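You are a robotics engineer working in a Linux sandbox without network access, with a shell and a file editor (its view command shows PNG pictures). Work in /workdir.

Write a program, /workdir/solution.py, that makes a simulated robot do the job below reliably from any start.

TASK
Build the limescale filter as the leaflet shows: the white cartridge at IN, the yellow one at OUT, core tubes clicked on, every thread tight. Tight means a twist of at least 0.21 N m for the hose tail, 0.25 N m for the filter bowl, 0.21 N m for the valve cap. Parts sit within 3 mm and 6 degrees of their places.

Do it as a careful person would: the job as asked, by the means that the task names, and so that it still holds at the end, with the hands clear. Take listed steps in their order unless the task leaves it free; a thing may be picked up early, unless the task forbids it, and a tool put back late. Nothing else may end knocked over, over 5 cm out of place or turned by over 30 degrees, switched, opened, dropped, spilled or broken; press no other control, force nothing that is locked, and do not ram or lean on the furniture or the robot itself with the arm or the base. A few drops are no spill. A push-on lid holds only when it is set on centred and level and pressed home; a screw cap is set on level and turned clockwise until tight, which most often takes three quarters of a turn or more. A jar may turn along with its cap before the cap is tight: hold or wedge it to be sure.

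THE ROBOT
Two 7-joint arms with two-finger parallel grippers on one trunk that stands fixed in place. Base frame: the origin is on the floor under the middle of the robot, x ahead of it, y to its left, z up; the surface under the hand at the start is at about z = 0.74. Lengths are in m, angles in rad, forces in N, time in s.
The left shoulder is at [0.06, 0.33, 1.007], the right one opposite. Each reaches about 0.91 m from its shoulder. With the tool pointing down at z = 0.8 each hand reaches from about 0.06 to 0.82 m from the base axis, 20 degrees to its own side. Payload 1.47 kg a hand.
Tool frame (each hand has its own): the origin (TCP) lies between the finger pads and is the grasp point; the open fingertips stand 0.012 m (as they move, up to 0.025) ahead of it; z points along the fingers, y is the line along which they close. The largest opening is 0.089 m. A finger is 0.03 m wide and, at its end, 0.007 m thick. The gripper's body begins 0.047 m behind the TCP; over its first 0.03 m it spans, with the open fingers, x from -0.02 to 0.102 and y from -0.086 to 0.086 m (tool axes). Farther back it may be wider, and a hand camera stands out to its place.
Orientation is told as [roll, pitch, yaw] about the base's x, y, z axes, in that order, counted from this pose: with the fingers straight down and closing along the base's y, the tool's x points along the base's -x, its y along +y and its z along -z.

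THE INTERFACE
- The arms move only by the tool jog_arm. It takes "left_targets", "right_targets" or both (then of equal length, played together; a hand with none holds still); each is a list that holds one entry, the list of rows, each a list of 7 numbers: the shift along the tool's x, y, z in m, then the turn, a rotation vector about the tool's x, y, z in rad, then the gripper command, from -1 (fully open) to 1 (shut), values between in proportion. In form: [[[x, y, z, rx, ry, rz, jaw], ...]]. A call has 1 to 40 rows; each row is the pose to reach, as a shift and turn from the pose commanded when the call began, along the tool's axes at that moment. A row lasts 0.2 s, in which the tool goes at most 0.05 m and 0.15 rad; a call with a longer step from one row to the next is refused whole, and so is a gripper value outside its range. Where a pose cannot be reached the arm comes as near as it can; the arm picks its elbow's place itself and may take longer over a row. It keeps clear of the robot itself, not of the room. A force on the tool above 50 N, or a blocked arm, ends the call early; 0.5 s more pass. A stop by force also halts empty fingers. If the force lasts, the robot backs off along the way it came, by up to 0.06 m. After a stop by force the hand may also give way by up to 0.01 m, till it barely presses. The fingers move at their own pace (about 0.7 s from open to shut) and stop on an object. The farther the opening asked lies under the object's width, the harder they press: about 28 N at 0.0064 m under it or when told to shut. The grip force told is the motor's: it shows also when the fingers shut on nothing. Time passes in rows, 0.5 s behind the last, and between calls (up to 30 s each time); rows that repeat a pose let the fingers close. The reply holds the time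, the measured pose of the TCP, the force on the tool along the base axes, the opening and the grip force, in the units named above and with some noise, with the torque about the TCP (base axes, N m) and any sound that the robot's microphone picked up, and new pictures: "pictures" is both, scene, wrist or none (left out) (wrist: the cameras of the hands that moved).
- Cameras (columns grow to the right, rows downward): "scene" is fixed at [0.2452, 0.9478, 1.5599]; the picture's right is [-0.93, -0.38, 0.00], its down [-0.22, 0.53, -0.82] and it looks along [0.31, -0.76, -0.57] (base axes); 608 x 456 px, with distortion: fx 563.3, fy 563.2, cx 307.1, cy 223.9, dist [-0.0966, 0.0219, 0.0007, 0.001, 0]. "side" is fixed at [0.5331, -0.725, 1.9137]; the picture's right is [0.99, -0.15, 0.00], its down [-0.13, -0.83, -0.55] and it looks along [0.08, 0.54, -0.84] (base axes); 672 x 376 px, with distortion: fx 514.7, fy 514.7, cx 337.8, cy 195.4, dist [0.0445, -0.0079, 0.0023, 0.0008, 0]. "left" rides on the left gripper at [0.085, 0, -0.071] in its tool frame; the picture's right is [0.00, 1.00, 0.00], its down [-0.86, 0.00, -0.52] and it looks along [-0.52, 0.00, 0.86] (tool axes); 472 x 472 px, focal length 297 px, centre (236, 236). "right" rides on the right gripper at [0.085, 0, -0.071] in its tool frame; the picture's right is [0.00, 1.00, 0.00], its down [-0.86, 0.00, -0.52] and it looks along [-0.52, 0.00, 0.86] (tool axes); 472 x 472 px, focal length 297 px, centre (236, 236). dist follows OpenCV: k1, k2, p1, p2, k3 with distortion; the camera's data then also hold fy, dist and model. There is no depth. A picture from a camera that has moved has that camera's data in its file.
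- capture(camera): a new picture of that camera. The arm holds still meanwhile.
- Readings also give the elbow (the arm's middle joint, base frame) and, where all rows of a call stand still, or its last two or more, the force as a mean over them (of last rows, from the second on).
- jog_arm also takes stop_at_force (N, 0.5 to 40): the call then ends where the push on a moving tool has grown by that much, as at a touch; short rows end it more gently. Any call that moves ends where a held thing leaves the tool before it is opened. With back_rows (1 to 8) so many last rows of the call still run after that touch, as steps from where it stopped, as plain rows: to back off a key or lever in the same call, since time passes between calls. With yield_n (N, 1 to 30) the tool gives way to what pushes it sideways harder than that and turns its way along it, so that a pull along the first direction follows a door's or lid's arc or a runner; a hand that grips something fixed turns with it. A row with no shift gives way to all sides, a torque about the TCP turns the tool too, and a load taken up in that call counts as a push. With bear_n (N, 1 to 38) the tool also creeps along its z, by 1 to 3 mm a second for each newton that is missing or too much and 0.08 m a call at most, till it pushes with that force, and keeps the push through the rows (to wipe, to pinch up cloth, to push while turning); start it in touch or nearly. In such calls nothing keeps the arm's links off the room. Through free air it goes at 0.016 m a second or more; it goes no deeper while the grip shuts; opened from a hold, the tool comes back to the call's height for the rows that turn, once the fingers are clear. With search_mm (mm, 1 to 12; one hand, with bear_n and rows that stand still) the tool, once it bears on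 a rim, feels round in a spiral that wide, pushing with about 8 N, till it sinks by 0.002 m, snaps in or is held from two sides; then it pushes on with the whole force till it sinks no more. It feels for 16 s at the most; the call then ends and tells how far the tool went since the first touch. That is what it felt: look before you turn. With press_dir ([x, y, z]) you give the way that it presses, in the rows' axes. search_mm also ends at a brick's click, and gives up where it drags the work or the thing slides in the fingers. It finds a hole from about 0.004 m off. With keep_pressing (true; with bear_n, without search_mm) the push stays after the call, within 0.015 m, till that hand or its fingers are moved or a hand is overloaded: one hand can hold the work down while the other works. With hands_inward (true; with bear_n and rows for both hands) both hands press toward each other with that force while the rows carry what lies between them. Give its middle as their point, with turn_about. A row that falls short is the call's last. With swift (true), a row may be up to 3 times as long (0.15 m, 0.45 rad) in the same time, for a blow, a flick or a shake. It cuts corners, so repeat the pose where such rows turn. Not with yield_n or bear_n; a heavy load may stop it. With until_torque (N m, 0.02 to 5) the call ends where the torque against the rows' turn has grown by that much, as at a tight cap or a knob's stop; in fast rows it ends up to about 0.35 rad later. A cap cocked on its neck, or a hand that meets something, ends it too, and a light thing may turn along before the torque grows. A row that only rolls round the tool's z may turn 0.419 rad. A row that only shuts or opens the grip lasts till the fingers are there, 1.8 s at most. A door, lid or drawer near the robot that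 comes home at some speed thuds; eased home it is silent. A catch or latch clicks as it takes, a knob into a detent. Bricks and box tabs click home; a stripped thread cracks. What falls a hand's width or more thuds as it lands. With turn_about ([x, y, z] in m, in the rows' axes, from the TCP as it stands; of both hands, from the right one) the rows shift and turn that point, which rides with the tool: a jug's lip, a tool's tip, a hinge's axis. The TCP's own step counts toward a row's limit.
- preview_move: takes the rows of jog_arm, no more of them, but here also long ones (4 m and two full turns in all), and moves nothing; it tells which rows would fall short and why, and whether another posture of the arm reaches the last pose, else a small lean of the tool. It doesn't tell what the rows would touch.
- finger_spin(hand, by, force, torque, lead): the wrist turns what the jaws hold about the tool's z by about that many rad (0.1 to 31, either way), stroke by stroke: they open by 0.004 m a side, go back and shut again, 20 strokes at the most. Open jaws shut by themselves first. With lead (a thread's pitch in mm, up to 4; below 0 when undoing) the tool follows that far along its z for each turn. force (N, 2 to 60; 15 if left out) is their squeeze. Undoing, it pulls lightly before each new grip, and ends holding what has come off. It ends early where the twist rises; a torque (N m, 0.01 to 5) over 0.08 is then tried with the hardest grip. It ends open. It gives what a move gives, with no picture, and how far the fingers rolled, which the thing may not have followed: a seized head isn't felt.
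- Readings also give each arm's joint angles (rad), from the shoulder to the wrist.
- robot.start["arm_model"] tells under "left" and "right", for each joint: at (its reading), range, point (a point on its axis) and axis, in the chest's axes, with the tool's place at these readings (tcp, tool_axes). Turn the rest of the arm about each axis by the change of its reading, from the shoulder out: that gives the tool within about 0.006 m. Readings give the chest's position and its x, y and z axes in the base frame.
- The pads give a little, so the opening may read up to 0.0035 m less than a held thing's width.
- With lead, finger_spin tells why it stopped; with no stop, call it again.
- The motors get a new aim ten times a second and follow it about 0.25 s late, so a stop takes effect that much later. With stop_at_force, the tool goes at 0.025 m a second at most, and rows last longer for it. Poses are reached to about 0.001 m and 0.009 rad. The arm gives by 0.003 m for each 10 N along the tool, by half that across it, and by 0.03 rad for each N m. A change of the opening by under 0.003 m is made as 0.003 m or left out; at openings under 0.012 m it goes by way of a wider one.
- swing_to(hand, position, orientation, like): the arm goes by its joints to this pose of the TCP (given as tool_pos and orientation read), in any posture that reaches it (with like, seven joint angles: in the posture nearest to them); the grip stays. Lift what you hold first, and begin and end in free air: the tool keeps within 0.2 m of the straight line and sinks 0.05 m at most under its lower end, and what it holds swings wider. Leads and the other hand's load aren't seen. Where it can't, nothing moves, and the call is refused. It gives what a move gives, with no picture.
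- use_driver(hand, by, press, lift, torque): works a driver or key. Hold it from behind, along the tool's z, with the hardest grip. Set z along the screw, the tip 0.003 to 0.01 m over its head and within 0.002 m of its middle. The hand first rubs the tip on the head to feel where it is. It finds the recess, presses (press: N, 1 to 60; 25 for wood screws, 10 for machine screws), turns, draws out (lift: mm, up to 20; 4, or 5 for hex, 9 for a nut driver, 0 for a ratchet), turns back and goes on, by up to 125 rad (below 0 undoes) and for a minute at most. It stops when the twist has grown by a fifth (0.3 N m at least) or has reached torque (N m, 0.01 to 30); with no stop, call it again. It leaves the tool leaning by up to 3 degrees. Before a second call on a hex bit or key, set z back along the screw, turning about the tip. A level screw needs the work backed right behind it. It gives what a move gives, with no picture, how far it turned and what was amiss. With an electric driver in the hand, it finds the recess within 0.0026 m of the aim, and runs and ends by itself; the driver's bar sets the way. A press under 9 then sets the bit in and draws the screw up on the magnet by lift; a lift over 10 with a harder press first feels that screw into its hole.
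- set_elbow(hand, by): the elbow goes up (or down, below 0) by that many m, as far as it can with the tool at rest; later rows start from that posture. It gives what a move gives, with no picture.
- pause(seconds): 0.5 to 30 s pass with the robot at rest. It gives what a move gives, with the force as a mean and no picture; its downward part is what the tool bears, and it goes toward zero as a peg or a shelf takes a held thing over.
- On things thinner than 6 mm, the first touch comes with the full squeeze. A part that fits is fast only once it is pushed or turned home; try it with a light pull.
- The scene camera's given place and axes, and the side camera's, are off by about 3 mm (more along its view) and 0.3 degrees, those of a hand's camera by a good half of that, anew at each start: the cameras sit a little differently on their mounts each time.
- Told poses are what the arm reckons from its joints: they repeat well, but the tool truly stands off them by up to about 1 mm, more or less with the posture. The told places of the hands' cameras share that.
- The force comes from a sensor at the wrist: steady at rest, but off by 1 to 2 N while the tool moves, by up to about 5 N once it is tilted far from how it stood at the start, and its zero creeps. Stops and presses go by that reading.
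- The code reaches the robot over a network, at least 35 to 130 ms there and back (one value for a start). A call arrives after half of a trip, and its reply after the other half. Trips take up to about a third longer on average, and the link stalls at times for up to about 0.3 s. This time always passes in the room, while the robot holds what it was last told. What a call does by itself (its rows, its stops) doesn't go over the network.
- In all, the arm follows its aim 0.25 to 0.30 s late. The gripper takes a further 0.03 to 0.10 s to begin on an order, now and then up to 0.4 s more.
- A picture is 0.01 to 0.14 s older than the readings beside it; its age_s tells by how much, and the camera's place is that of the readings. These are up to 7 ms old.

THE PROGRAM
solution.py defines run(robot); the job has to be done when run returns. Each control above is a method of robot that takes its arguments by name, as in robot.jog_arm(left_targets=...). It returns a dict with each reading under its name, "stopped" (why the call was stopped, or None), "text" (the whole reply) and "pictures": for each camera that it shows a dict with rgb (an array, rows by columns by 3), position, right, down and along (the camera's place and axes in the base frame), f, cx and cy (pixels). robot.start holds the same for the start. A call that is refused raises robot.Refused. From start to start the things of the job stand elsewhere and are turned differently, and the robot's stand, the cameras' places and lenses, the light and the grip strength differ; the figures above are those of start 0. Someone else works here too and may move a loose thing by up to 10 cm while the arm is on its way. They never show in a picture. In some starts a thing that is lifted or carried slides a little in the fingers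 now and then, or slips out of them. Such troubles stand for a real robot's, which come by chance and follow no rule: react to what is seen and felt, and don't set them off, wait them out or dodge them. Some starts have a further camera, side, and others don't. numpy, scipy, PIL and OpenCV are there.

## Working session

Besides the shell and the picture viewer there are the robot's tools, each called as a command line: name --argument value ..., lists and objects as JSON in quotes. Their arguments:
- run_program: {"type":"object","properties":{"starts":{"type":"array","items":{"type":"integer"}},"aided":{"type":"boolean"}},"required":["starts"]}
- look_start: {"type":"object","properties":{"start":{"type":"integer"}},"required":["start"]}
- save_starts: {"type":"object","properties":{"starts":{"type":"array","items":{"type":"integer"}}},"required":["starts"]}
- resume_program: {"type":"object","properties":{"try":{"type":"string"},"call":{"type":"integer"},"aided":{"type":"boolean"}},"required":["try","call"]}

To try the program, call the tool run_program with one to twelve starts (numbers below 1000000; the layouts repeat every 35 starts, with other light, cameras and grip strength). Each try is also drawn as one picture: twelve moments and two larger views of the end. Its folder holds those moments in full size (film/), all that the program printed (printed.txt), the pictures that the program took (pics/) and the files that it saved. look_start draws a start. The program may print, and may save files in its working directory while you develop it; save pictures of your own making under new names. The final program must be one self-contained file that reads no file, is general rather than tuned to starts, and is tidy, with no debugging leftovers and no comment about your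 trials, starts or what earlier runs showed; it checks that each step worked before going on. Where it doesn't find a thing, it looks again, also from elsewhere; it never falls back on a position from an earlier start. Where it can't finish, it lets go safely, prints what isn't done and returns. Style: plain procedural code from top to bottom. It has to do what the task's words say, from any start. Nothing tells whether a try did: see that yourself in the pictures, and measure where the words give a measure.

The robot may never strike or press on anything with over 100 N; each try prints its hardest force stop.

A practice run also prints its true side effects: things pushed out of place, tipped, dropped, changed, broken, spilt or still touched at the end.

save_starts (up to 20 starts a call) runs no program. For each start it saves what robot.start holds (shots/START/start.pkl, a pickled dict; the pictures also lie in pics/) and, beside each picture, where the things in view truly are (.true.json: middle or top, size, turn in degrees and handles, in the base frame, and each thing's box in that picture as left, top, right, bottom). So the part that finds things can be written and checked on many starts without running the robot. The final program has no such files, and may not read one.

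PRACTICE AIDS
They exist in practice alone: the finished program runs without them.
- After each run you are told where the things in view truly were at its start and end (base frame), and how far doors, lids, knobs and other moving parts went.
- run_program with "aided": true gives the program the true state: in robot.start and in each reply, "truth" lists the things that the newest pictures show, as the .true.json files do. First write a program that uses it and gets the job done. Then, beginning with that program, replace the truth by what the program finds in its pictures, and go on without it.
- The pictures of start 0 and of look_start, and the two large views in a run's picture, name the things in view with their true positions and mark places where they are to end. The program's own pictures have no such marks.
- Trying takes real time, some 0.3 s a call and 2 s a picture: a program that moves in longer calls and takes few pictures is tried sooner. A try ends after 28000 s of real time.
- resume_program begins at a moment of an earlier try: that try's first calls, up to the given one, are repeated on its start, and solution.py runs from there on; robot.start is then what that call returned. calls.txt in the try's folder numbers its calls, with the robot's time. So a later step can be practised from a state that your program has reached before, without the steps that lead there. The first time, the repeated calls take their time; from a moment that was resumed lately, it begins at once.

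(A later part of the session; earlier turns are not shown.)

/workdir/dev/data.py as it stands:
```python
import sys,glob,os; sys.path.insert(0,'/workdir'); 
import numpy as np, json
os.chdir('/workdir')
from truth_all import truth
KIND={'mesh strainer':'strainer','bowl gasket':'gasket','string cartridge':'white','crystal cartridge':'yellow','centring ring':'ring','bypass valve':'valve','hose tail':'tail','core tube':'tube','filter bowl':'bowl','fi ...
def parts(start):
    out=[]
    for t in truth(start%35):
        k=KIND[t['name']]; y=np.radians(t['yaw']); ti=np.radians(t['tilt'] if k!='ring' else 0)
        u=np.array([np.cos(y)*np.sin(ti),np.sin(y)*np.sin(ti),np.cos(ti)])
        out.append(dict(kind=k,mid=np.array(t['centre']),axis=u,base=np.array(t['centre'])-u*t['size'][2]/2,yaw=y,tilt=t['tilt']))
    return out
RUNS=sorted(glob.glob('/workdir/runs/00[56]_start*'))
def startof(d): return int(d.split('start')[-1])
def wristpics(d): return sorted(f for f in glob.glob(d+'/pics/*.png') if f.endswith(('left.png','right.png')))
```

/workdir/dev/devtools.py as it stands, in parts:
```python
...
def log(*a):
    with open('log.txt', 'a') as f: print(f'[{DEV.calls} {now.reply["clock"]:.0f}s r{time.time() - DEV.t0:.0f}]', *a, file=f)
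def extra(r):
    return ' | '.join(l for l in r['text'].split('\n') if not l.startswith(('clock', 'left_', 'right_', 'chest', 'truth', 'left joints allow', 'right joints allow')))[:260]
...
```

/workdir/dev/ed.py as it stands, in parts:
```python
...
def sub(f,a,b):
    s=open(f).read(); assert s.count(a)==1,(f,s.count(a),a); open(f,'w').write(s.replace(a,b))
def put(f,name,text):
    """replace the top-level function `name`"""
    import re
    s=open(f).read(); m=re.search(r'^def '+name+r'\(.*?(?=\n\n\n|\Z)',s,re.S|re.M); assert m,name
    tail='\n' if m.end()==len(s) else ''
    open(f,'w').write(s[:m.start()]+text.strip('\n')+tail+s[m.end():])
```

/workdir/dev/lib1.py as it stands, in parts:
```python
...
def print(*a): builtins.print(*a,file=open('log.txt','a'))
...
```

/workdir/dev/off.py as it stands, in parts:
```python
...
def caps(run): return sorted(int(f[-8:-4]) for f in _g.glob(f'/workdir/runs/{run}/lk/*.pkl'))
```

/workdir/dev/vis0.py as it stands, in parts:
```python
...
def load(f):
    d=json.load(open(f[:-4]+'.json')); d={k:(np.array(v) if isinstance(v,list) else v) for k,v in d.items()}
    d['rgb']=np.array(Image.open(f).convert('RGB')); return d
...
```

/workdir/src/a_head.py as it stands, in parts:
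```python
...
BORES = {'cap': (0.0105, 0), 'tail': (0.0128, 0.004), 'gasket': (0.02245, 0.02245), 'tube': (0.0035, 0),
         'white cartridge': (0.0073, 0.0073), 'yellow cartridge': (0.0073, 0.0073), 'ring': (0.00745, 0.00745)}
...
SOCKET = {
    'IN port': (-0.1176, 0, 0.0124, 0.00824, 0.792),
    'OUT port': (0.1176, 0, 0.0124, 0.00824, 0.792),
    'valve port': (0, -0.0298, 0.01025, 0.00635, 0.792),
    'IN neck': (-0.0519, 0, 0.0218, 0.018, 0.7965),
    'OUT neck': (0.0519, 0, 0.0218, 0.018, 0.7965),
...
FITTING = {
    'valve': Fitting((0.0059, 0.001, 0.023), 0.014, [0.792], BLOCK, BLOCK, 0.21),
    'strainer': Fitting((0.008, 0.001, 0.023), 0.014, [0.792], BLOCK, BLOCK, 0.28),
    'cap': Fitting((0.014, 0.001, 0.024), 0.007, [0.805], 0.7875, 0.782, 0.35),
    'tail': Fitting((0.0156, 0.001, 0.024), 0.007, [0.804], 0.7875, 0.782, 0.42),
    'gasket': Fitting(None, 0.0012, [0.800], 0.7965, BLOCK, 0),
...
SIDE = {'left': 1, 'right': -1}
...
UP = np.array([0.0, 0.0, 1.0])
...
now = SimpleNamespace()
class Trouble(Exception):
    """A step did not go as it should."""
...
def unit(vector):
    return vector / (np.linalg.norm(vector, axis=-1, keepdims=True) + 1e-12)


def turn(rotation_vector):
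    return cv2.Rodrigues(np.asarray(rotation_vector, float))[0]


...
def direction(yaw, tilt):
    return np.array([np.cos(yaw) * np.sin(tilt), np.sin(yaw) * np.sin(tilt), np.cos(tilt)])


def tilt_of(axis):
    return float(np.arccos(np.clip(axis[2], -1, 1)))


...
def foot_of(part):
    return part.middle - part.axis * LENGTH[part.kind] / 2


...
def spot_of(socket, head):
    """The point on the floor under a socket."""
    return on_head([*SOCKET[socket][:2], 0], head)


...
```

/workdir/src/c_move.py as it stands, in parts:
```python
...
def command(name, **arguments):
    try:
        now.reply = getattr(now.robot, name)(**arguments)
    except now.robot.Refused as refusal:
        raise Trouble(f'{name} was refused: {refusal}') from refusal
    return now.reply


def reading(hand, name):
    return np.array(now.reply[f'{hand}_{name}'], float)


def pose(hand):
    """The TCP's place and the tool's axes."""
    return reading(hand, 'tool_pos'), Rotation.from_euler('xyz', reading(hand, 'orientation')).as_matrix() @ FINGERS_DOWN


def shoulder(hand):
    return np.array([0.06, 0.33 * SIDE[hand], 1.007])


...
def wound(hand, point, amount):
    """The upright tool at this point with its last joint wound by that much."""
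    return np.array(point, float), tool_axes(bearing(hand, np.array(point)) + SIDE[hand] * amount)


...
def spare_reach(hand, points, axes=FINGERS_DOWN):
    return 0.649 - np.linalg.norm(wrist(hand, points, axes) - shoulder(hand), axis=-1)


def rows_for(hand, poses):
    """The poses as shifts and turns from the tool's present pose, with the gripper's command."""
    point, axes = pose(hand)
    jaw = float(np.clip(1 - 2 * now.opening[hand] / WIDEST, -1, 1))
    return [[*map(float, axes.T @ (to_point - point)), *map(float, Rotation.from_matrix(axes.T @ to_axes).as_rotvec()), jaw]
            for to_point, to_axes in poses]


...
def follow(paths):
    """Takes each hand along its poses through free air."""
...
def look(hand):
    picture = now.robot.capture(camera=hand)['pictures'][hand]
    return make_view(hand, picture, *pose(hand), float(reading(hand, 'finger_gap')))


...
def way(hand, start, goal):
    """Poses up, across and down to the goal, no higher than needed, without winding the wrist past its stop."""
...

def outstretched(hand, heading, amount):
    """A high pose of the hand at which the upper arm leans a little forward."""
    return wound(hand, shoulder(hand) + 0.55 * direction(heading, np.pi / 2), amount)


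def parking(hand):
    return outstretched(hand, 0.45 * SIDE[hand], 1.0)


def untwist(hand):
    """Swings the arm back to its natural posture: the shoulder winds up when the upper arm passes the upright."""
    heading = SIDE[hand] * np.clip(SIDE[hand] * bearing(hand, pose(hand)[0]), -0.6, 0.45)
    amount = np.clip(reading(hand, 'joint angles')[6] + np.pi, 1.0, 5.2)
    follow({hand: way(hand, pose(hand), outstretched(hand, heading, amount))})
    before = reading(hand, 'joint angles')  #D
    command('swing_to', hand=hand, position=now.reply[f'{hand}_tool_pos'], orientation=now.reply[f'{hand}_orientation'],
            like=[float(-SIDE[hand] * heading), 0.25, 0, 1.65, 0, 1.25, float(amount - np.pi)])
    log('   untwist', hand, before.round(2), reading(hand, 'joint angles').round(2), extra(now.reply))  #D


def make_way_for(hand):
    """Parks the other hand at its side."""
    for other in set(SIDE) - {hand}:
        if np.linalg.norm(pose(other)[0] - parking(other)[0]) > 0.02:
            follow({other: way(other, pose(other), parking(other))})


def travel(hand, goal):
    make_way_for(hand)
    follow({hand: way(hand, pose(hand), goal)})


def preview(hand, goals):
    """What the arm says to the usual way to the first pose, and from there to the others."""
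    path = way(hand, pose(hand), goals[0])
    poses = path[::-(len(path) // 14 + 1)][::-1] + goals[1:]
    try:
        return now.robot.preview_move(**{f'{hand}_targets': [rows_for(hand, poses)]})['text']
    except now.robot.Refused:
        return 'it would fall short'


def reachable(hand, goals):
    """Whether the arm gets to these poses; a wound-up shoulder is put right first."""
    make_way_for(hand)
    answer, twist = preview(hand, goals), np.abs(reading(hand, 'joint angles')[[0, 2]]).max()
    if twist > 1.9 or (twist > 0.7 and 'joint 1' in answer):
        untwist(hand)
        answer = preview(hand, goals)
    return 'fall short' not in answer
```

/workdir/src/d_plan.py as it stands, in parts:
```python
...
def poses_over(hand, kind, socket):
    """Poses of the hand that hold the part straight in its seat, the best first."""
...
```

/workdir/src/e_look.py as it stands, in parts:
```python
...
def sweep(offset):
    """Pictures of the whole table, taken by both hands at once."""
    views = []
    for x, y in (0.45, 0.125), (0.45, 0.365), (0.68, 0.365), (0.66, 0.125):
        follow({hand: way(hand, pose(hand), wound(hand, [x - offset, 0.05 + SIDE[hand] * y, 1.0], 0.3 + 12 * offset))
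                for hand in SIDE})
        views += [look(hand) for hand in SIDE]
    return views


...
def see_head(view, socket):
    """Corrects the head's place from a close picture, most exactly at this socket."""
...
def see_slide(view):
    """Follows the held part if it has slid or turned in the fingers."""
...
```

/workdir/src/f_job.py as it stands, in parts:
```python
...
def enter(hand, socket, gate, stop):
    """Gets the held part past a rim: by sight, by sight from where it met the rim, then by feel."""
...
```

View /workdir/pics/m.png

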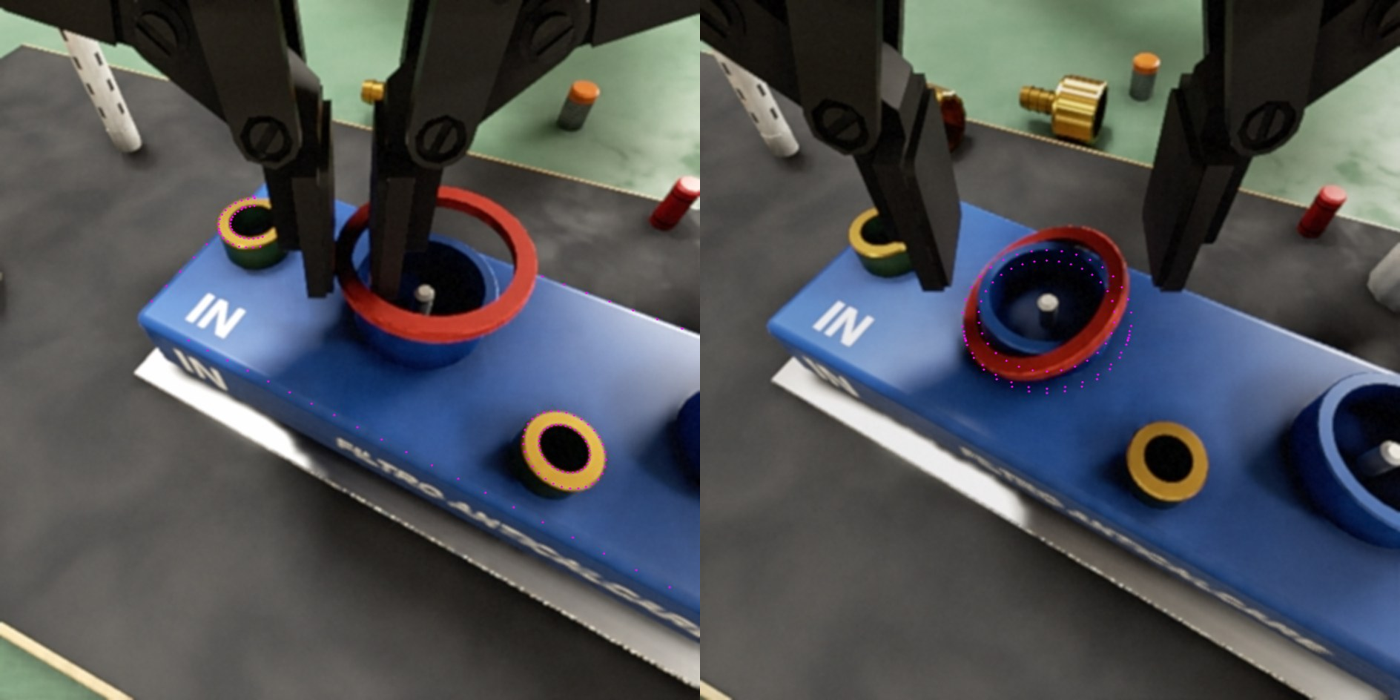

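```bash
cd /workdir; ls runs | tail -12; cat runs/020_start56/log.txt | cut -c1-260; cat dev/off.py; cat dev/t16.py
```

```text
017_start37
017_start72
018_start142
018_start144
019_start56
019_start59
019_start73
019_start93
020_start56
020_start59
020_start73
020_start81
[0 0s r0] ===== survey
[19 23s r44] mount left [0.6357 0.111  1.4655] 0.8 [ 1.3 -0.9  0.3  1.1 -3.8 -3. ] sag -0.0
[26 39s r72] mount right [0.6341 0.1111 1.4659] 0.78 [ 0.6 -3.   1.5  1.4 -0.9  0.3] sag -0.1
[26 39s r91] found tub(553.7,-133.5,784.1 m1.29) tub(555.6,295.8,784.0 m1.22) whi(668.7,-139.6,778.9 m1.20) rin(531.3,-284.0,751.7 t16 y-85 m1.15) bow(740.0,-130.9,773.5 t91 y93 m1.13) val(506.5,150.3,758.8 m1.10) gas(638.7,-218.5,756.9 m1.06) cap(529.8,192.9,
[26 39s r91] ===== stand_bowls_up
[26 39s r91] ===== bring_head_near
[26 39s r91] ===== fit valve valve port
[26 39s r91] ===== fit strainer IN port
[26 39s r91] ===== fit strainer OUT port
[26 39s r91] ===== fit cap valve port
[26 39s r91] ===== fit tail IN port
[26 39s r91] ===== fit tail OUT port
[26 39s r91] ===== fit gasket IN neck
[27 39s r112] grip gas(638.7,-218.5,756.9 m1.06) right merit 3.00 [ 638.1 -241.1  781. ] [3.12 0.   0.  ] [  0.  -22.6  24.1] [-0. -0. -1.]
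[29 63s r119]    again gas(638.7,-218.5,756.9 m1.06) -> gas(639.1,-218.5,756.8) 1.19
[32 67s r130]    floor [ 0.2  0.3 -0.5] 0.3
[33 68s r133]    floor rise -0.2
[34 69s r136]    closed 0.0104 [-0.4 -0.7 -0.1]
[35 69s r138]    held [ -0.8 -22.5  23.9] [-1.2  0.1 -0. ] [-0.003  0.001 -1.   ] 0.52
[36 70s r140] MISS [-1.2 -0.3  0. ]
[39 73s r148]    slide [ 0.1 -0.8  0.9] [ 0.01   0.001 -1.   ] [1.13 0.97 0.63 0.12 0.02]
[39 73s r148]    head 0.65 [-0.1  0.1  0. ] [0. 0. 0.] yaw 1.4625
[43 77s r154]    nudge [-0.3  0.5 -4.1] [ 0.4 -0.2  0.5] [ 0.3 -0.1  0.2] [-1.2  0.  -0.8] [ 0.4  0.  -0.3]
[44 78s r159]    lower gate 0.8 [ 0.4  0.  -3.8] [-0.2 -0.1 -0.6] True [0.  0.3 0.7] [-0.04 -0.03  0.  ]
[49 85s r171]    gasket tips 800.4 0.0464 True
[50 87s r177]    drawn 790.3 0.0528 [-0.3 -0.3  0.4] 
[51 88s r182]    gasket tips 784.9 0.0528 True
[53 90s r186]    head 0.66 [-0.1  0.1  0. ] [-0.  0.  0.] yaw 1.4645
[53 90s r186]    seated gasket [-0.1 -0.3  1. ] 0.24 [0.1 1. ]
[53 90s r186] ===== fit gasket OUT neck
[55 96s r194] grip gas(640.7,380.7,756.7 m0.95) left merit 2.59 [642.2 403.3 780.8] [ 3.08 -0.   -0.  ] [ 0.  22.6 24.1] [-0. -0. -1.]
[57 100s r200]    again gas(640.7,380.7,756.7 m0.95) -> gas(641.1,380.7,756.6) 1.12
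[60 104s r208]    floor [ 0.2 -0.1 -0.5] 0.6
[61 105s r210]    floor rise -0.3
[62 106s r212]    closed 0.0104 [-0.2 -0.2 -0.5]
[63 106s r214]    held [ 0.8 23.9 24. ] [ 0.6  1.3 -0. ] [ 0.009  0.001 -1.   ] 0.49
[64 107s r216] MISS [ 1.  -0.7  0. ]
[67 110s r222]    slide [-0.1 -0.5 -1.5] [ 0.007  0.001 -1.   ] [ 1.32  0.79  0.22  0.17 -0.02]
[67 110s r222]    head 0.8 [ 1.4 -0.6  0. ] [-0. -0.  0.] yaw 1.4659
[71 113s r229]    nudge [-0.1 -0.4 -5.3] [-0.2 -0.9 -0.2] [ 0.1  0.8 -0.2] [-0.   0.5 -0.2] [-0.3 -0.7 -0.3]
[72 115s r234]    lower gate 0.8 [-0.3 -0.7 -3.8] [-0.  -0.1  0.1] True [ 0.1 -0.2  0.3] [ 0.03 -0.01  0.01]
[80 122s r247]    nudge [-0.4 -0.6 -0.6] [-1.   0.3 -0.6] [ 0.8 -0.1  0.8] [ 0.6 -0.1  0.6] [-0.1  1.  -0.5]
[81 125s r251]    gasket tips 800.0 0.0468 True
[82 127s r257]    drawn 794.1 0.0532 [-1.5  0.1  3.5] 
[83 128s r263]    gasket tips 793.2 0.0532 True
[87 135s r273]    gasket tips 799.8 0.0472 True
[88 137s r277]    drawn 788.7 0.0532 [ 0.  -0.1  0.2] 
[89 138s r280]    gasket tips 787.7 0.0532 True
[94 144s r292]    gasket tips 800.9 0.0472 True
[95 146s r295]    drawn 788.9 0.0532 [0.  0.1 0.1] 
[96 148s r299]    gasket tips 787.7 0.0532 True
[96 148s r299] TROUBLE the gasket does not go down the OUT neck
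[110 163s r329] found  missing ['gasket']
[110 163s r329] ===== fit gasket OUT neck
[110 163s r329] TROUBLE no gasket was found
[122 176s r350] found  missing ['gasket']
[122 176s r350] ===== fit gasket OUT neck
[122 176s r350] TROUBLE no gasket was found
[122 176s r350] STOPPED by dev limit
[122 176s r350] END real 350
import sys,time; sys.path.insert(0,'/workdir/dev')
from data import *; from vis0 import load; from PIL import Image
import glob as _g
SRC=''.join(l if not l.rstrip().endswith('#D') or 'value =' in l or 'candidates' in l or 'now.ends' in l else '\n' for f in sorted(_g.glob('/workdir/src/*.py')) for l in open(f))
exec(compile(SRC,'sol','exec'))
CT=np.array([0.085,0,-0.071]); CA=np.array([[0,1,0],[-0.857,0,-0.515],[-0.515,0,0.857]]).T
def reset():
    now.mount_error={h:np.zeros(6) for h in SIDE}; now.balance={h:np.ones(3,np.float32) for h in SIDE}
def oview(f,gap=0.089):
    c=load(f); A=np.column_stack([c['right'],c['down'],c['along']]); R=A@CA.T
    v=make_view('left' if 'left' in f else 'right',c,c['position']-R@CT,R,gap); v.name=f; v.rgb=c['rgb']; return v
COL=dict(table=(0,70,0),mat=(50,50,50),grey=(130,130,130),white=(255,255,255),glass=(0,200,220),red=(255,0,0),warm=(255,170,0),green=(0,255,0),blue=(0,0,255))
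def paint(v):
    o=np.zeros((472,472,3),np.float32)
    for k,c in COL.items(): o=o*(1-v.tint[k][...,None])+v.tint[k][...,None]*np.array(c)
    o[v.free==0]=o[v.free==0]*0.5+np.array([100,0,100])
    return np.clip(o,0,255).astype(np.uint8)
def sheet(ims,cols,scale=1,out='/workdir/pics/m.png'):
    ims=list(ims)
    while len(ims)%cols: ims.append(ims[0]*0)
    M=np.vstack([np.hstack(ims[i:i+cols]) for i in range(0,len(ims),cols)]); Image.fromarray(M).resize((int(M.shape[1]*scale),int(M.shape[0]*scale)),Image.LANCZOS).save(out)
NM={'white':'white cartridge','yellow':'yellow cartridge'}
def crop(v,parts,size=150,tint=False,pad=1.5):
    p=parts[0]; uv=project(v,rims(p)).reshape(-1,2); m=(uv.min(0)+uv.max(0))/2; h=(uv.max(0)-uv.min(0)).max()/2*pad+4; z=size/2/h
    M=np.array([[-z,0,size/2+z*m[0]],[0,-z,size/2+z*m[1]]])
    im=cv2.warpAffine(paint(v) if tint else (255*(v.rgb/255.)**0.75).astype(np.uint8),M,(size,size),flags=cv2.INTER_CUBIC)
    for p,col in zip(parts,[(255,0,255),(0,255,255),(255,255,0)]):
        q,_,w=part_outline(p,v)
        for a in q[w>0]@M[:,:2].T+M[:,2]: cv2.circle(im,tuple((a*16).round().astype(int)),9,col,-1,cv2.LINE_AA,4)
    return im
def best_views(p,V,n):
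    W=[v for v in V if likeness(p,[v])[1]>0.5]; W.sort(key=lambda v:np.linalg.norm(v.eye-p.middle)); return (W+V)[:n]
def setup(s):
    d=[d for d in RUNS if startof(d)==s][0]; reset(); V=[oview(f) for f in wristpics(d)]; S=V[:10]
    head=search_head(S)
    for h in SIDE: now.head,_=fit_mount(head,[v for v in V if v.hand==h])
    now.candidates=[]; map_ground(S,[]); hide(V,head_solids(now.head))
    return V,S,[new_part(NM.get(t['kind'],t['kind']),t['mid'],t['axis']) for t in parts(s) if t['kind']!='head']
import pickle,gzip
def at(run,n):
    """state and view at capture n of a run"""
    d=_g.glob(f'/workdir/runs/{run}')[0]; st=sorted(f for f in _g.glob(d+'/st/*.pkl') if int(f[-8:-4])<n)
    if st: vars(now).update(pickle.load(gzip.open(st[-1])))
    vars(now).update(pickle.load(open(f'{d}/lk/{n:04d}.pkl','rb')))
    f=sorted((f for f in _g.glob(f'{d}/pics/*.png') if '/000_' not in f),key=lambda f:int(f.split('/')[-1].split('_')[0]))[caps(run).index(n)]; hand='left' if 'left' in f else 'right'; c=load(f)
    v=make_view(hand,c,*pose(hand),float(reading(hand,'finger_gap'))); v.rgb=c['rgb']; v.name=f; v.pose=pose(hand); return v
def mm(v): return np.round(np.asarray(v,float)*1000,1)
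def caps(run): return sorted(int(f[-8:-4]) for f in _g.glob(f'/workdir/runs/{run}/lk/*.pkl'))
from off import *
np.set_printoptions(suppress=True,linewidth=200,precision=2)
for run in sys.argv[1:]:
  print(run)
  for n in caps(run)[:16]:
    st=pickle.load(open(f'/workdir/runs/{run}/lk/{n:04d}.pkl','rb')); r=st['reply']
    print(n,*[f"{np.array(r[h+'_tool_pos'])} {np.array(r[h+'_joint angles'])} e{np.array(r[h+'_elbow'])}|" for h in SIDE])
```

```bash
cd /workdir/dev; cat > t18.py <<'E'
from off import *
np.set_printoptions(suppress=True,linewidth=200,precision=2)
for run in sys.argv[1:]:
  print(run); last={}
  for n in caps(run):
    r=pickle.load(open(f'/workdir/runs/{run}/lk/{n:04d}.pkl','rb'))['reply']
    for h in SIDE:
        j=np.array(r[h+'_joint angles']); p=np.array(r[h+'_tool_pos'])
        if h not in last or np.abs(j-last[h])[[0,2,4]].max()>0.35:
            print(n,h[0],p,'r %.2f'%np.linalg.norm((p-shoulder(h))[:2]),j); last[h]=j
E
python3 t18.py 020_start56 020_start59 019_start93 | head -120
```

```text
020_start56
2 l [0.45 0.17 1.  ] r 0.42 [ 0.67 -0.19 -0.27  2.14 -0.06  1.19 -2.79]
2 r [ 0.45 -0.07  1.  ] r 0.47 [ 1.02 -0.04 -0.43  1.98 -0.02  1.19 -2.83]
8 l [0.68 0.41 1.  ] r 0.63 [ 0.19  0.61 -0.5   1.17  0.28  1.43 -2.98]
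8 r [ 0.68 -0.31  1.  ] r 0.62 [ 0.47  0.62 -0.69  1.2   0.38  1.44 -3.05]
15 l [0.64 0.11 0.93] r 0.62 [ 0.63  0.56 -0.36  1.42  0.2   1.2  -2.86]
19 l [0.64 0.11 0.93] r 0.62 [ 0.98  0.71 -0.9   1.4   0.56  1.29 -0.06]
22 l [0.56 0.57 1.01] r 0.55 [ 0.29  0.37 -0.9   1.59  0.3   1.32 -2.34]
22 r [0.59 0.08 0.93] r 0.67 [ 0.88  0.83 -0.43  0.98  0.32  1.39 -2.88]
26 r [0.6  0.08 0.93] r 0.68 [ 1.05  0.95 -0.86  0.95  0.67  1.47 -0.01]
57 l [0.64 0.4  0.81] r 0.59 [ 0.59  0.82 -0.91  1.67  0.74  1.03 -0.63]
57 r [ 0.56 -0.57  1.01] r 0.55 [ 0.35  0.4  -0.98  1.6   0.34  1.33 -2.37]
100 l [0.39 0.17 1.  ] r 0.37 [ 1.29 -0.51 -0.71  2.3  -0.35  1.27 -1.8 ]
100 r [ 0.39 -0.07  1.  ] r 0.42 [ 1.09 -0.21 -0.4   2.15 -0.09  1.19 -2.05]
103 l [0.39 0.42 1.  ] r 0.34 [ 0.81 -0.74 -0.83  2.35 -0.53  1.38 -1.62]
103 r [ 0.39 -0.32  1.  ] r 0.33 [ 0.73 -0.62 -0.56  2.41 -0.32  1.28 -1.82]
106 l [0.62 0.41 1.  ] r 0.57 [ 2.14 -0.56 -2.    1.52 -0.52  1.39 -1.8 ]
106 r [ 0.62 -0.31  1.  ] r 0.56 [ 0.68  0.39 -0.8   1.57  0.29  1.31 -2.31]
109 l [0.6  0.17 1.  ] r 0.56 [ 2.52 -0.6  -1.92  1.53 -0.57  1.41 -1.76]
112 l [0.45 0.17 1.  ] r 0.42 [ 1.8  -0.64 -1.16  2.11 -0.59  1.36 -2.35]
112 r [ 0.45 -0.07  1.  ] r 0.47 [ 1.08 -0.03 -0.49  1.98 -0.02  1.2  -2.83]
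115 l [0.45 0.42 1.  ] r 0.40 [ 1.25 -0.83 -1.11  2.15 -0.73  1.48 -2.22]
118 l [0.68 0.41 1.  ] r 0.63 [ 2.35 -0.89 -1.88  1.15 -0.84  1.61 -2.45]
118 r [ 0.68 -0.31  1.  ] r 0.62 [ 0.5   0.63 -0.74  1.22  0.41  1.44 -3.06]
121 l [0.66 0.18 1.  ] r 0.62 [ 2.7  -0.92 -1.81  1.17 -0.88  1.64 -2.42]
020_start59
2 l [0.45 0.18 1.  ] r 0.42 [ 1.02 -0.23 -0.59  2.15 -0.14  1.19 -2.73]
2 r [ 0.45 -0.07  1.  ] r 0.47 [ 1.57 -0.05 -0.97  1.98 -0.04  1.2  -2.81]
5 r [ 0.45 -0.32  1.  ] r 0.39 [ 1.14 -0.54 -0.93  2.23 -0.44  1.28 -2.46]
8 l [0.68 0.42 1.  ] r 0.63 [ 0.34  0.66 -0.76  1.18  0.43  1.45 -3.06]
8 r [ 0.68 -0.32  1.  ] r 0.62 [ 2.58 -0.73 -2.15  1.19 -0.59  1.51 -2.54]
11 r [ 0.66 -0.07  1.  ] r 0.65 [ 3.06 -0.94 -2.01  0.91 -0.82  1.66 -2.52]
15 r [ 0.56 -0.57  1.01] r 0.55 [ 1.76 -0.52 -1.94  1.58 -0.49  1.38 -1.82]
17 l [0.69 0.09 0.93] r 0.67 [ 0.72  0.92 -0.76  0.95  0.59  1.45 -1.48]
019_start93
2 l [0.45 0.17 1.  ] r 0.42 [ 1.36 -0.31 -0.89  2.14 -0.26  1.22 -2.62]
2 r [ 0.45 -0.08  1.  ] r 0.47 [ 1.64 -0.06 -1.03  1.98 -0.06  1.2  -2.79]
5 l [0.45 0.42 1.  ] r 0.40 [ 0.99 -0.55 -1.01  2.19 -0.47  1.3  -2.44]
5 r [ 0.45 -0.31  1.  ] r 0.39 [ 1.19 -0.56 -0.96  2.22 -0.47  1.29 -2.44]
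8 l [0.68 0.42 1.  ] r 0.63 [ 2.43 -0.76 -2.14  1.15 -0.63  1.52 -2.53]
8 r [ 0.68 -0.32  1.  ] r 0.62 [ 2.57 -0.75 -2.12  1.18 -0.62  1.52 -2.53]
11 r [ 0.66 -0.08  1.  ] r 0.65 [ 3.06 -0.92 -2.04  0.92 -0.79  1.65 -2.54]
15 l [0.7  0.13 0.93] r 0.67 [ 2.99 -1.   -2.14  0.95 -0.79  1.52 -2.44]
15 r [ 0.32 -0.47  1.  ] r 0.29 [ 0.64 -1.02 -0.78  2.46 -0.65  1.54 -1.47]
22 l [0.32 0.47 1.  ] r 0.30 [ 0.79 -1.14 -0.83  2.44 -0.74  1.65 -1.36]
22 r [0.61 0.06 0.93] r 0.67 [ 0.42  0.84  0.4   0.96 -0.3   1.39 -2.62]
26 r [0.61 0.07 0.93] r 0.68 [ 0.66  0.81 -0.07  0.97  0.05  1.36  0.24]
30 l [0.75 0.35 0.85] r 0.69 [ 2.57 -1.   -2.23  1.23 -0.78  1.15 -0.02]
30 r [ 0.32 -0.47  1.  ] r 0.30 [ 0.24 -0.77 -0.56  2.48 -0.39  1.36 -1.75]
41 l [0.42 0.52 0.84] r 0.41 [ 1.11 -0.58 -1.55  2.39 -0.76  0.92 -1.1 ]
45 l [0.32 0.47 1.  ] r 0.30 [ 0.64 -1.02 -0.79  2.45 -0.65  1.55 -1.47]
45 r [ 0.82 -0.09  0.84] r 0.80 [ 0.56  0.98 -0.34  1.26  0.4   0.31 -0.07]
57 r [ 0.44 -0.05  0.87] r 0.47 [ 0.39  0.27 -0.13  2.16  1.04  1.17  0.77]
63 r [ 0.32 -0.47  1.  ] r 0.30 [ 0.23 -0.76 -0.56  2.48 -0.38  1.36 -1.75]
78 l [0.41 0.27 0.86] r 0.36 [ 0.39  0.18 -0.63  2.28  0.73  1.37 -2.63]
92 l [0.56 0.17 0.83] r 0.52 [ 1.35  0.8  -1.22  1.95  0.88  1.06  0.89]
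99 l [0.66 0.14 0.84] r 0.63 [ 0.96  0.94 -0.99  1.41  0.8   1.21  0.47]
126 l [0.69 0.26 0.84] r 0.63 [ 0.61  0.8  -0.7   1.43  0.54  1.11 -1.36]
129 l [0.46 0.05 0.82] r 0.49 [ 1.09  0.32 -0.49  2.14  0.23  0.72 -2.11]
136 l [0.69 0.02 0.84] r 0.70 [ 0.65  1.06 -0.45  0.84  0.41  1.31 -1.85]
146 l [0.32 0.47 1.  ] r 0.29 [ 0.43 -0.87 -0.68  2.47 -0.5   1.43 -1.62]
146 r [0.51 0.18 0.82] r 0.68 [ 0.92  0.71 -0.07  1.53  0.01  0.66 -2.05]
150 l [0.52 0.2  0.82] r 0.48 [ 0.62  0.67 -0.45  1.6   0.27  1.44 -0.12]
150 r [ 0.32 -0.47  1.  ] r 0.30 [ 0.22 -0.76 -0.55  2.49 -0.38  1.35 -1.76]
164 l [0.4  0.11 0.82] r 0.41 [ 1.14  0.06 -0.55  2.48  0.04  0.62  1.35]
168 l [0.38 0.09 0.81] r 0.40 [ 1.27  0.17 -0.34  2.41 -0.82  0.89 -0.78]
172 l [0.4  0.11 0.81] r 0.40 [ 1.02  0.14 -0.57  2.37  0.53  0.83  0.85]
176 l [0.38 0.09 0.81] r 0.40 [ 1.11  0.09 -0.28  2.46 -0.69  0.75 -0.97]
179 l [0.39 0.1  0.97] r 0.40 [ 1.16 -0.26 -0.51  2.27 -0.15  1.1  -2.62]
186 l [0.4  0.11 0.82] r 0.40 [ 0.68  0.16 -0.28  2.33  0.56  0.9   0.78]
190 l [0.38 0.09 0.81] r 0.40 [ 0.84  0.09 -0.01  2.45 -0.72  0.76 -0.94]
194 l [0.4  0.11 0.82] r 0.40 [ 0.6   0.12 -0.15  2.37  0.45  0.81  0.91]
197 l [0.39 0.1  0.97] r 0.40 [ 0.75 -0.22 -0.14  2.26 -0.03  1.1   0.29]
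204 l [0.38 0.09 0.81] r 0.40 [ 1.02  0.16 -0.09  2.4  -0.86  0.91 -0.75]
208 l [0.4  0.11 0.82] r 0.40 [ 0.77  0.17 -0.37  2.33  0.57  0.91  0.77]
212 l [0.38 0.09 0.81] r 0.40 [ 0.92  0.1  -0.09  2.44 -0.69  0.77 -0.95]
224 l [0.38 0.07 0.81] r 0.41 [ 1.43  0.41 -0.31  2.25 -0.93  1.18  2.58]
228 l [0.39 0.08 0.81] r 0.41 [ 0.81  0.08 -0.16  2.45  0.02  0.61 -1.1 ]
263 l [0.46 0.17 0.82] r 0.43 [ 1.89  0.86 -1.12  2.25 -0.28  0.83  2.09]
275 l [0.39 0.09 0.83] r 0.41 [ 1.43  0.32 -0.52  2.19 -0.5   1.1  -0.74]
278 l [0.39 0.09 0.83] r 0.41 [ 1.24  0.03 -0.62  2.46  0.02  0.66 -0.28]
287 l [0.69 0.26 0.85] r 0.63 [ 0.58  0.78 -0.65  1.43  0.5   1.1  -0.56]
298 l [0.32 0.47 1.  ] r 0.30 [ 0.5  -0.9  -0.72  2.46 -0.55  1.46 -1.59]
298 r [ 0.65 -0.12  0.83] r 0.63 [ 0.54  0.69 -0.3   1.52  0.39  0.96 -1.52]
313 l [ 0.42 -0.24  0.81] r 0.67 [ 1.53  0.72 -0.56  1.84  2.41  0.42 -2.21]
313 r [ 0.32 -0.47  1.  ] r 0.30 [-0.03 -0.68 -0.37  2.49 -0.23  1.3  -1.9 ]
324 l [ 0.42 -0.26  0.84] r 0.69 [ 1.75  1.19 -1.01  1.14  0.29  1.11 -1.68]
328 l [ 0.41 -0.26  0.83] r 0.68 [ 1.51  1.17 -1.04  1.01  0.94  1.39  0.28]
335 l [0.69 0.02 0.85] r 0.70 [ 0.83  1.21 -1.03  0.82  0.94  1.46 -0.04]
385 l [ 0.42 -0.24  0.79] r 0.67 [ 1.32  0.97 -0.52  1.19  0.48  1.11 -1.59]
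389 l [0.32 0.47 1.  ] r 0.30 [ 0.75 -1.1  -0.82  2.44 -0.71  1.62 -1.4 ]
402 r [0.38 0.08 0.79] r 0.52 [ 0.95  0.41 -0.04  2.04  0.01  0.7   1.69]
407 l [0.41 0.1  0.79] r 0.42 [ 1.56  0.3  -0.96  2.4   0.43  0.61 -1.39]
407 r [ 0.32 -0.47  1.  ] r 0.30 [ 0.65 -1.02 -0.79  2.45 -0.65  1.55 -1.47]
416 l [0.71 0.19 0.83] r 0.67 [ 0.63  0.95 -0.71  1.2   0.6   1.2  -1.65]
445 l [0.41 0.08 0.79] r 0.43 [ 1.26  0.21 -0.63  2.4   0.23  0.58 -1.91]
456 l [0.71 0.2  0.83] r 0.66 [ 0.58  0.9  -0.61  1.23  0.51  1.16 -1.42]
```

```bash
cd /workdir/dev; cat ed.py; cat > p1.py <<'E'
from ed import *
import re
s=open(C).read()
a=s.index('def outstretched'); b=s.index('def preview(')
s=s[:a]+'''def parking(hand):
    """A high pose at the hand's side, at which the upper arm leans a little forward."""
    return wound(hand, shoulder(hand) + 0.55 * direction(0.45 * SIDE[hand], np.pi / 2), 1.0)


def raise_elbow(hand):
    """If the upper arm passes the upright with the elbow askew, the shoulder winds up by half a turn."""
    _, lean, twist = reading(hand, 'joint angles')[:3]
    if lean < 0.2 and 0.4 < abs(twist) < 1.7:
        before = reading(hand, 'joint angles')  #D
        command('set_elbow', hand=hand, by=0.1)
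        log('   elbow', hand, before.round(2), reading(hand, 'joint angles').round(2), extra(now.reply))  #D


def park(hand):
    """Takes the hand to its side, and unwinds its shoulder there."""
    if np.linalg.norm(pose(hand)[0] - parking(hand)[0]) > 0.02:
        raise_elbow(hand)
        follow({hand: way(hand, pose(hand), parking(hand))})
    if abs(reading(hand, 'joint angles')[2]) > 1.5:
        before = reading(hand, 'joint angles')  #D
        command('swing_to', hand=hand, position=now.reply[f'{hand}_tool_pos'],
                orientation=now.reply[f'{hand}_orientation'], like=[-0.45, 0.3, 0, 1.6, 0, 1.25, 1.0 - np.pi])
        log('   untwist', hand, before.round(2), reading(hand, 'joint angles').round(2), extra(now.reply))  #D


def limber_up(hand):
    """Gives the arm a posture from which it can go anywhere."""
    if abs(reading(hand, 'joint angles')[2]) >= 1.7:
        park(hand)
    raise_elbow(hand)


def make_way_for(hand):
    park('left' if hand == 'right' else 'right')
    limber_up(hand)


def travel(hand, goal):
    make_way_for(hand)
    follow({hand: way(hand, pose(hand), goal)})


'''+s[b:]
a=s.index('def preview(')
s=s[:a]+'''def reachable(hand, goals):
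    """Whether the arm gets to the first pose by the usual way, and from there to the others."""
    make_way_for(hand)
    path = way(hand, pose(hand), goals[0])
    poses = path[::-(len(path) // 14 + 1)][::-1] + goals[1:]
    try:
        return 'fall short' not in now.robot.preview_move(**{f'{hand}_targets': [rows_for(hand, poses)]})['text']
    except now.robot.Refused:
        return False


'''
open(C,'w').write(s)
sub(E,'''    for x, y in (0.45, 0.125), (0.45, 0.365), (0.68, 0.365), (0.66, 0.125):
''','''    for x, y in (0.45, 0.125), (0.45, 0.365), (0.68, 0.365), (0.66, 0.125):
        for hand in SIDE:
            limber_up(hand)
''')
sub(F,'''                make_way_for(hand)
            return''','''                park(hand)
            return''')

put(F,'set_on','''def carry_over(hand, socket, choices):
    """Carries the held part to the first pose of a choice that the arm can follow; returns that choice."""
    kind = now.held[hand].kind
    poses = next((poses for poses in choices[:8] if reachable(hand, poses)), None)
    if poses is None:
        raise Trouble(f'the {hand} hand has no way to the {socket}')
    travel(hand, poses[0])
    view = look(hand)
    see_slide(view)
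    if tilt_of(now.held[hand].axis * -1) > (0.06 if kind != 'gasket' else 0.3):
        raise Trouble(f'the {kind} has turned in the fingers')
    see_head(view, socket)
    return poses


def set_on(hand, kind, socket):
    """Carries the held part over the socket and lowers it until it rests there."""
    fitting = FITTING[kind]
    rise = (fitting.gates[0] + 0.012 - fitting.seat) * UP if kind != 'gasket' else 0.009 * UP
    carry_over(hand, socket, [[(point + rise, axes), (point, axes)] for point, axes in poses_over(hand, kind, socket)])
    for gate, stop in zip(fitting.gates, [gate + 0.0065 for gate in fitting.gates[1:]] + [fitting.stop]):
        if gate != fitting.gates[0]:
            see_head(look(hand), socket)
        enter(hand, socket, gate, stop)


def hooking(hand, socket, level):
    """Poses that dip the held gasket's free side behind the neck and then swing its held side down."""
    held, (_, _, radius, _, rim) = now.held[hand], SOCKET[socket]
    outward = unit(np.cross(held.axis, np.cross(held.middle * [1, 1, 0], held.axis)))
    edge, free = foot_of(held) + BORES['gasket'][0] * outward, unit(level @ outward * [1, 1, 0])
    level = turn(np.cross(level @ held.axis, UP)) @ level
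    poses = []
    for tilt, out, depth in (0.2, 0.007, -0.008), (0.2, 0.007, 0.0032), (0.2, -0.0005, 0.0032), (0.05, -0.0005, 0.0028):
        axes = turn(tilt * np.cross(UP, free)) @ level
        poses.append((spot_of(socket, now.head) + (radius + out) * free + (rim - depth) * UP - axes @ edge, axes))
    return poses


def hook_on(hand, socket):
    """Hangs the held gasket round the neck."""
    choices = [hooking(hand, socket, axes) for _, axes in poses_over(hand, 'gasket', socket)]
    first, _ = carry_over(hand, socket, [poses for poses in choices if spare_reach(hand, *poses[0]) > 0.005])[0]
    level = next(axes for (_, axes), poses in zip(poses_over(hand, 'gasket', socket), choices) if poses[0][0] is first)
''')
E
grep -n "def put" -A8 ed.py
```

```text
import os; os.chdir('/workdir')
A,B,C,D,E,F=['src/'+f for f in ('a_head.py','b_see.py','c_move.py','d_plan.py','e_look.py','f_job.py')]
def sub(f,a,b):
    s=open(f).read(); assert s.count(a)==1,(f,s.count(a),a); open(f,'w').write(s.replace(a,b))
def put(f,name,text):
    """replace the top-level function `name`"""
    import re
    s=open(f).read(); m=re.search(r'^def '+name+r'\(.*?(?=\n\n\n|\Z)',s,re.S|re.M); assert m,name
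    tail='\n' if m.end()==len(s) else ''
    open(f,'w').write(s[:m.start()]+text.strip('\n')+tail+s[m.end():])
5:def put(f,name,text):
6-    """replace the top-level function `name`"""
7-    import re
8-    s=open(f).read(); m=re.search(r'^def '+name+r'\(.*?(?=\n\n\n|\Z)',s,re.S|re.M); assert m,name
9-    tail='\n' if m.end()==len(s) else ''
10-    open(f,'w').write(s[:m.start()]+text.strip('\n')+tail+s[m.end():])
```

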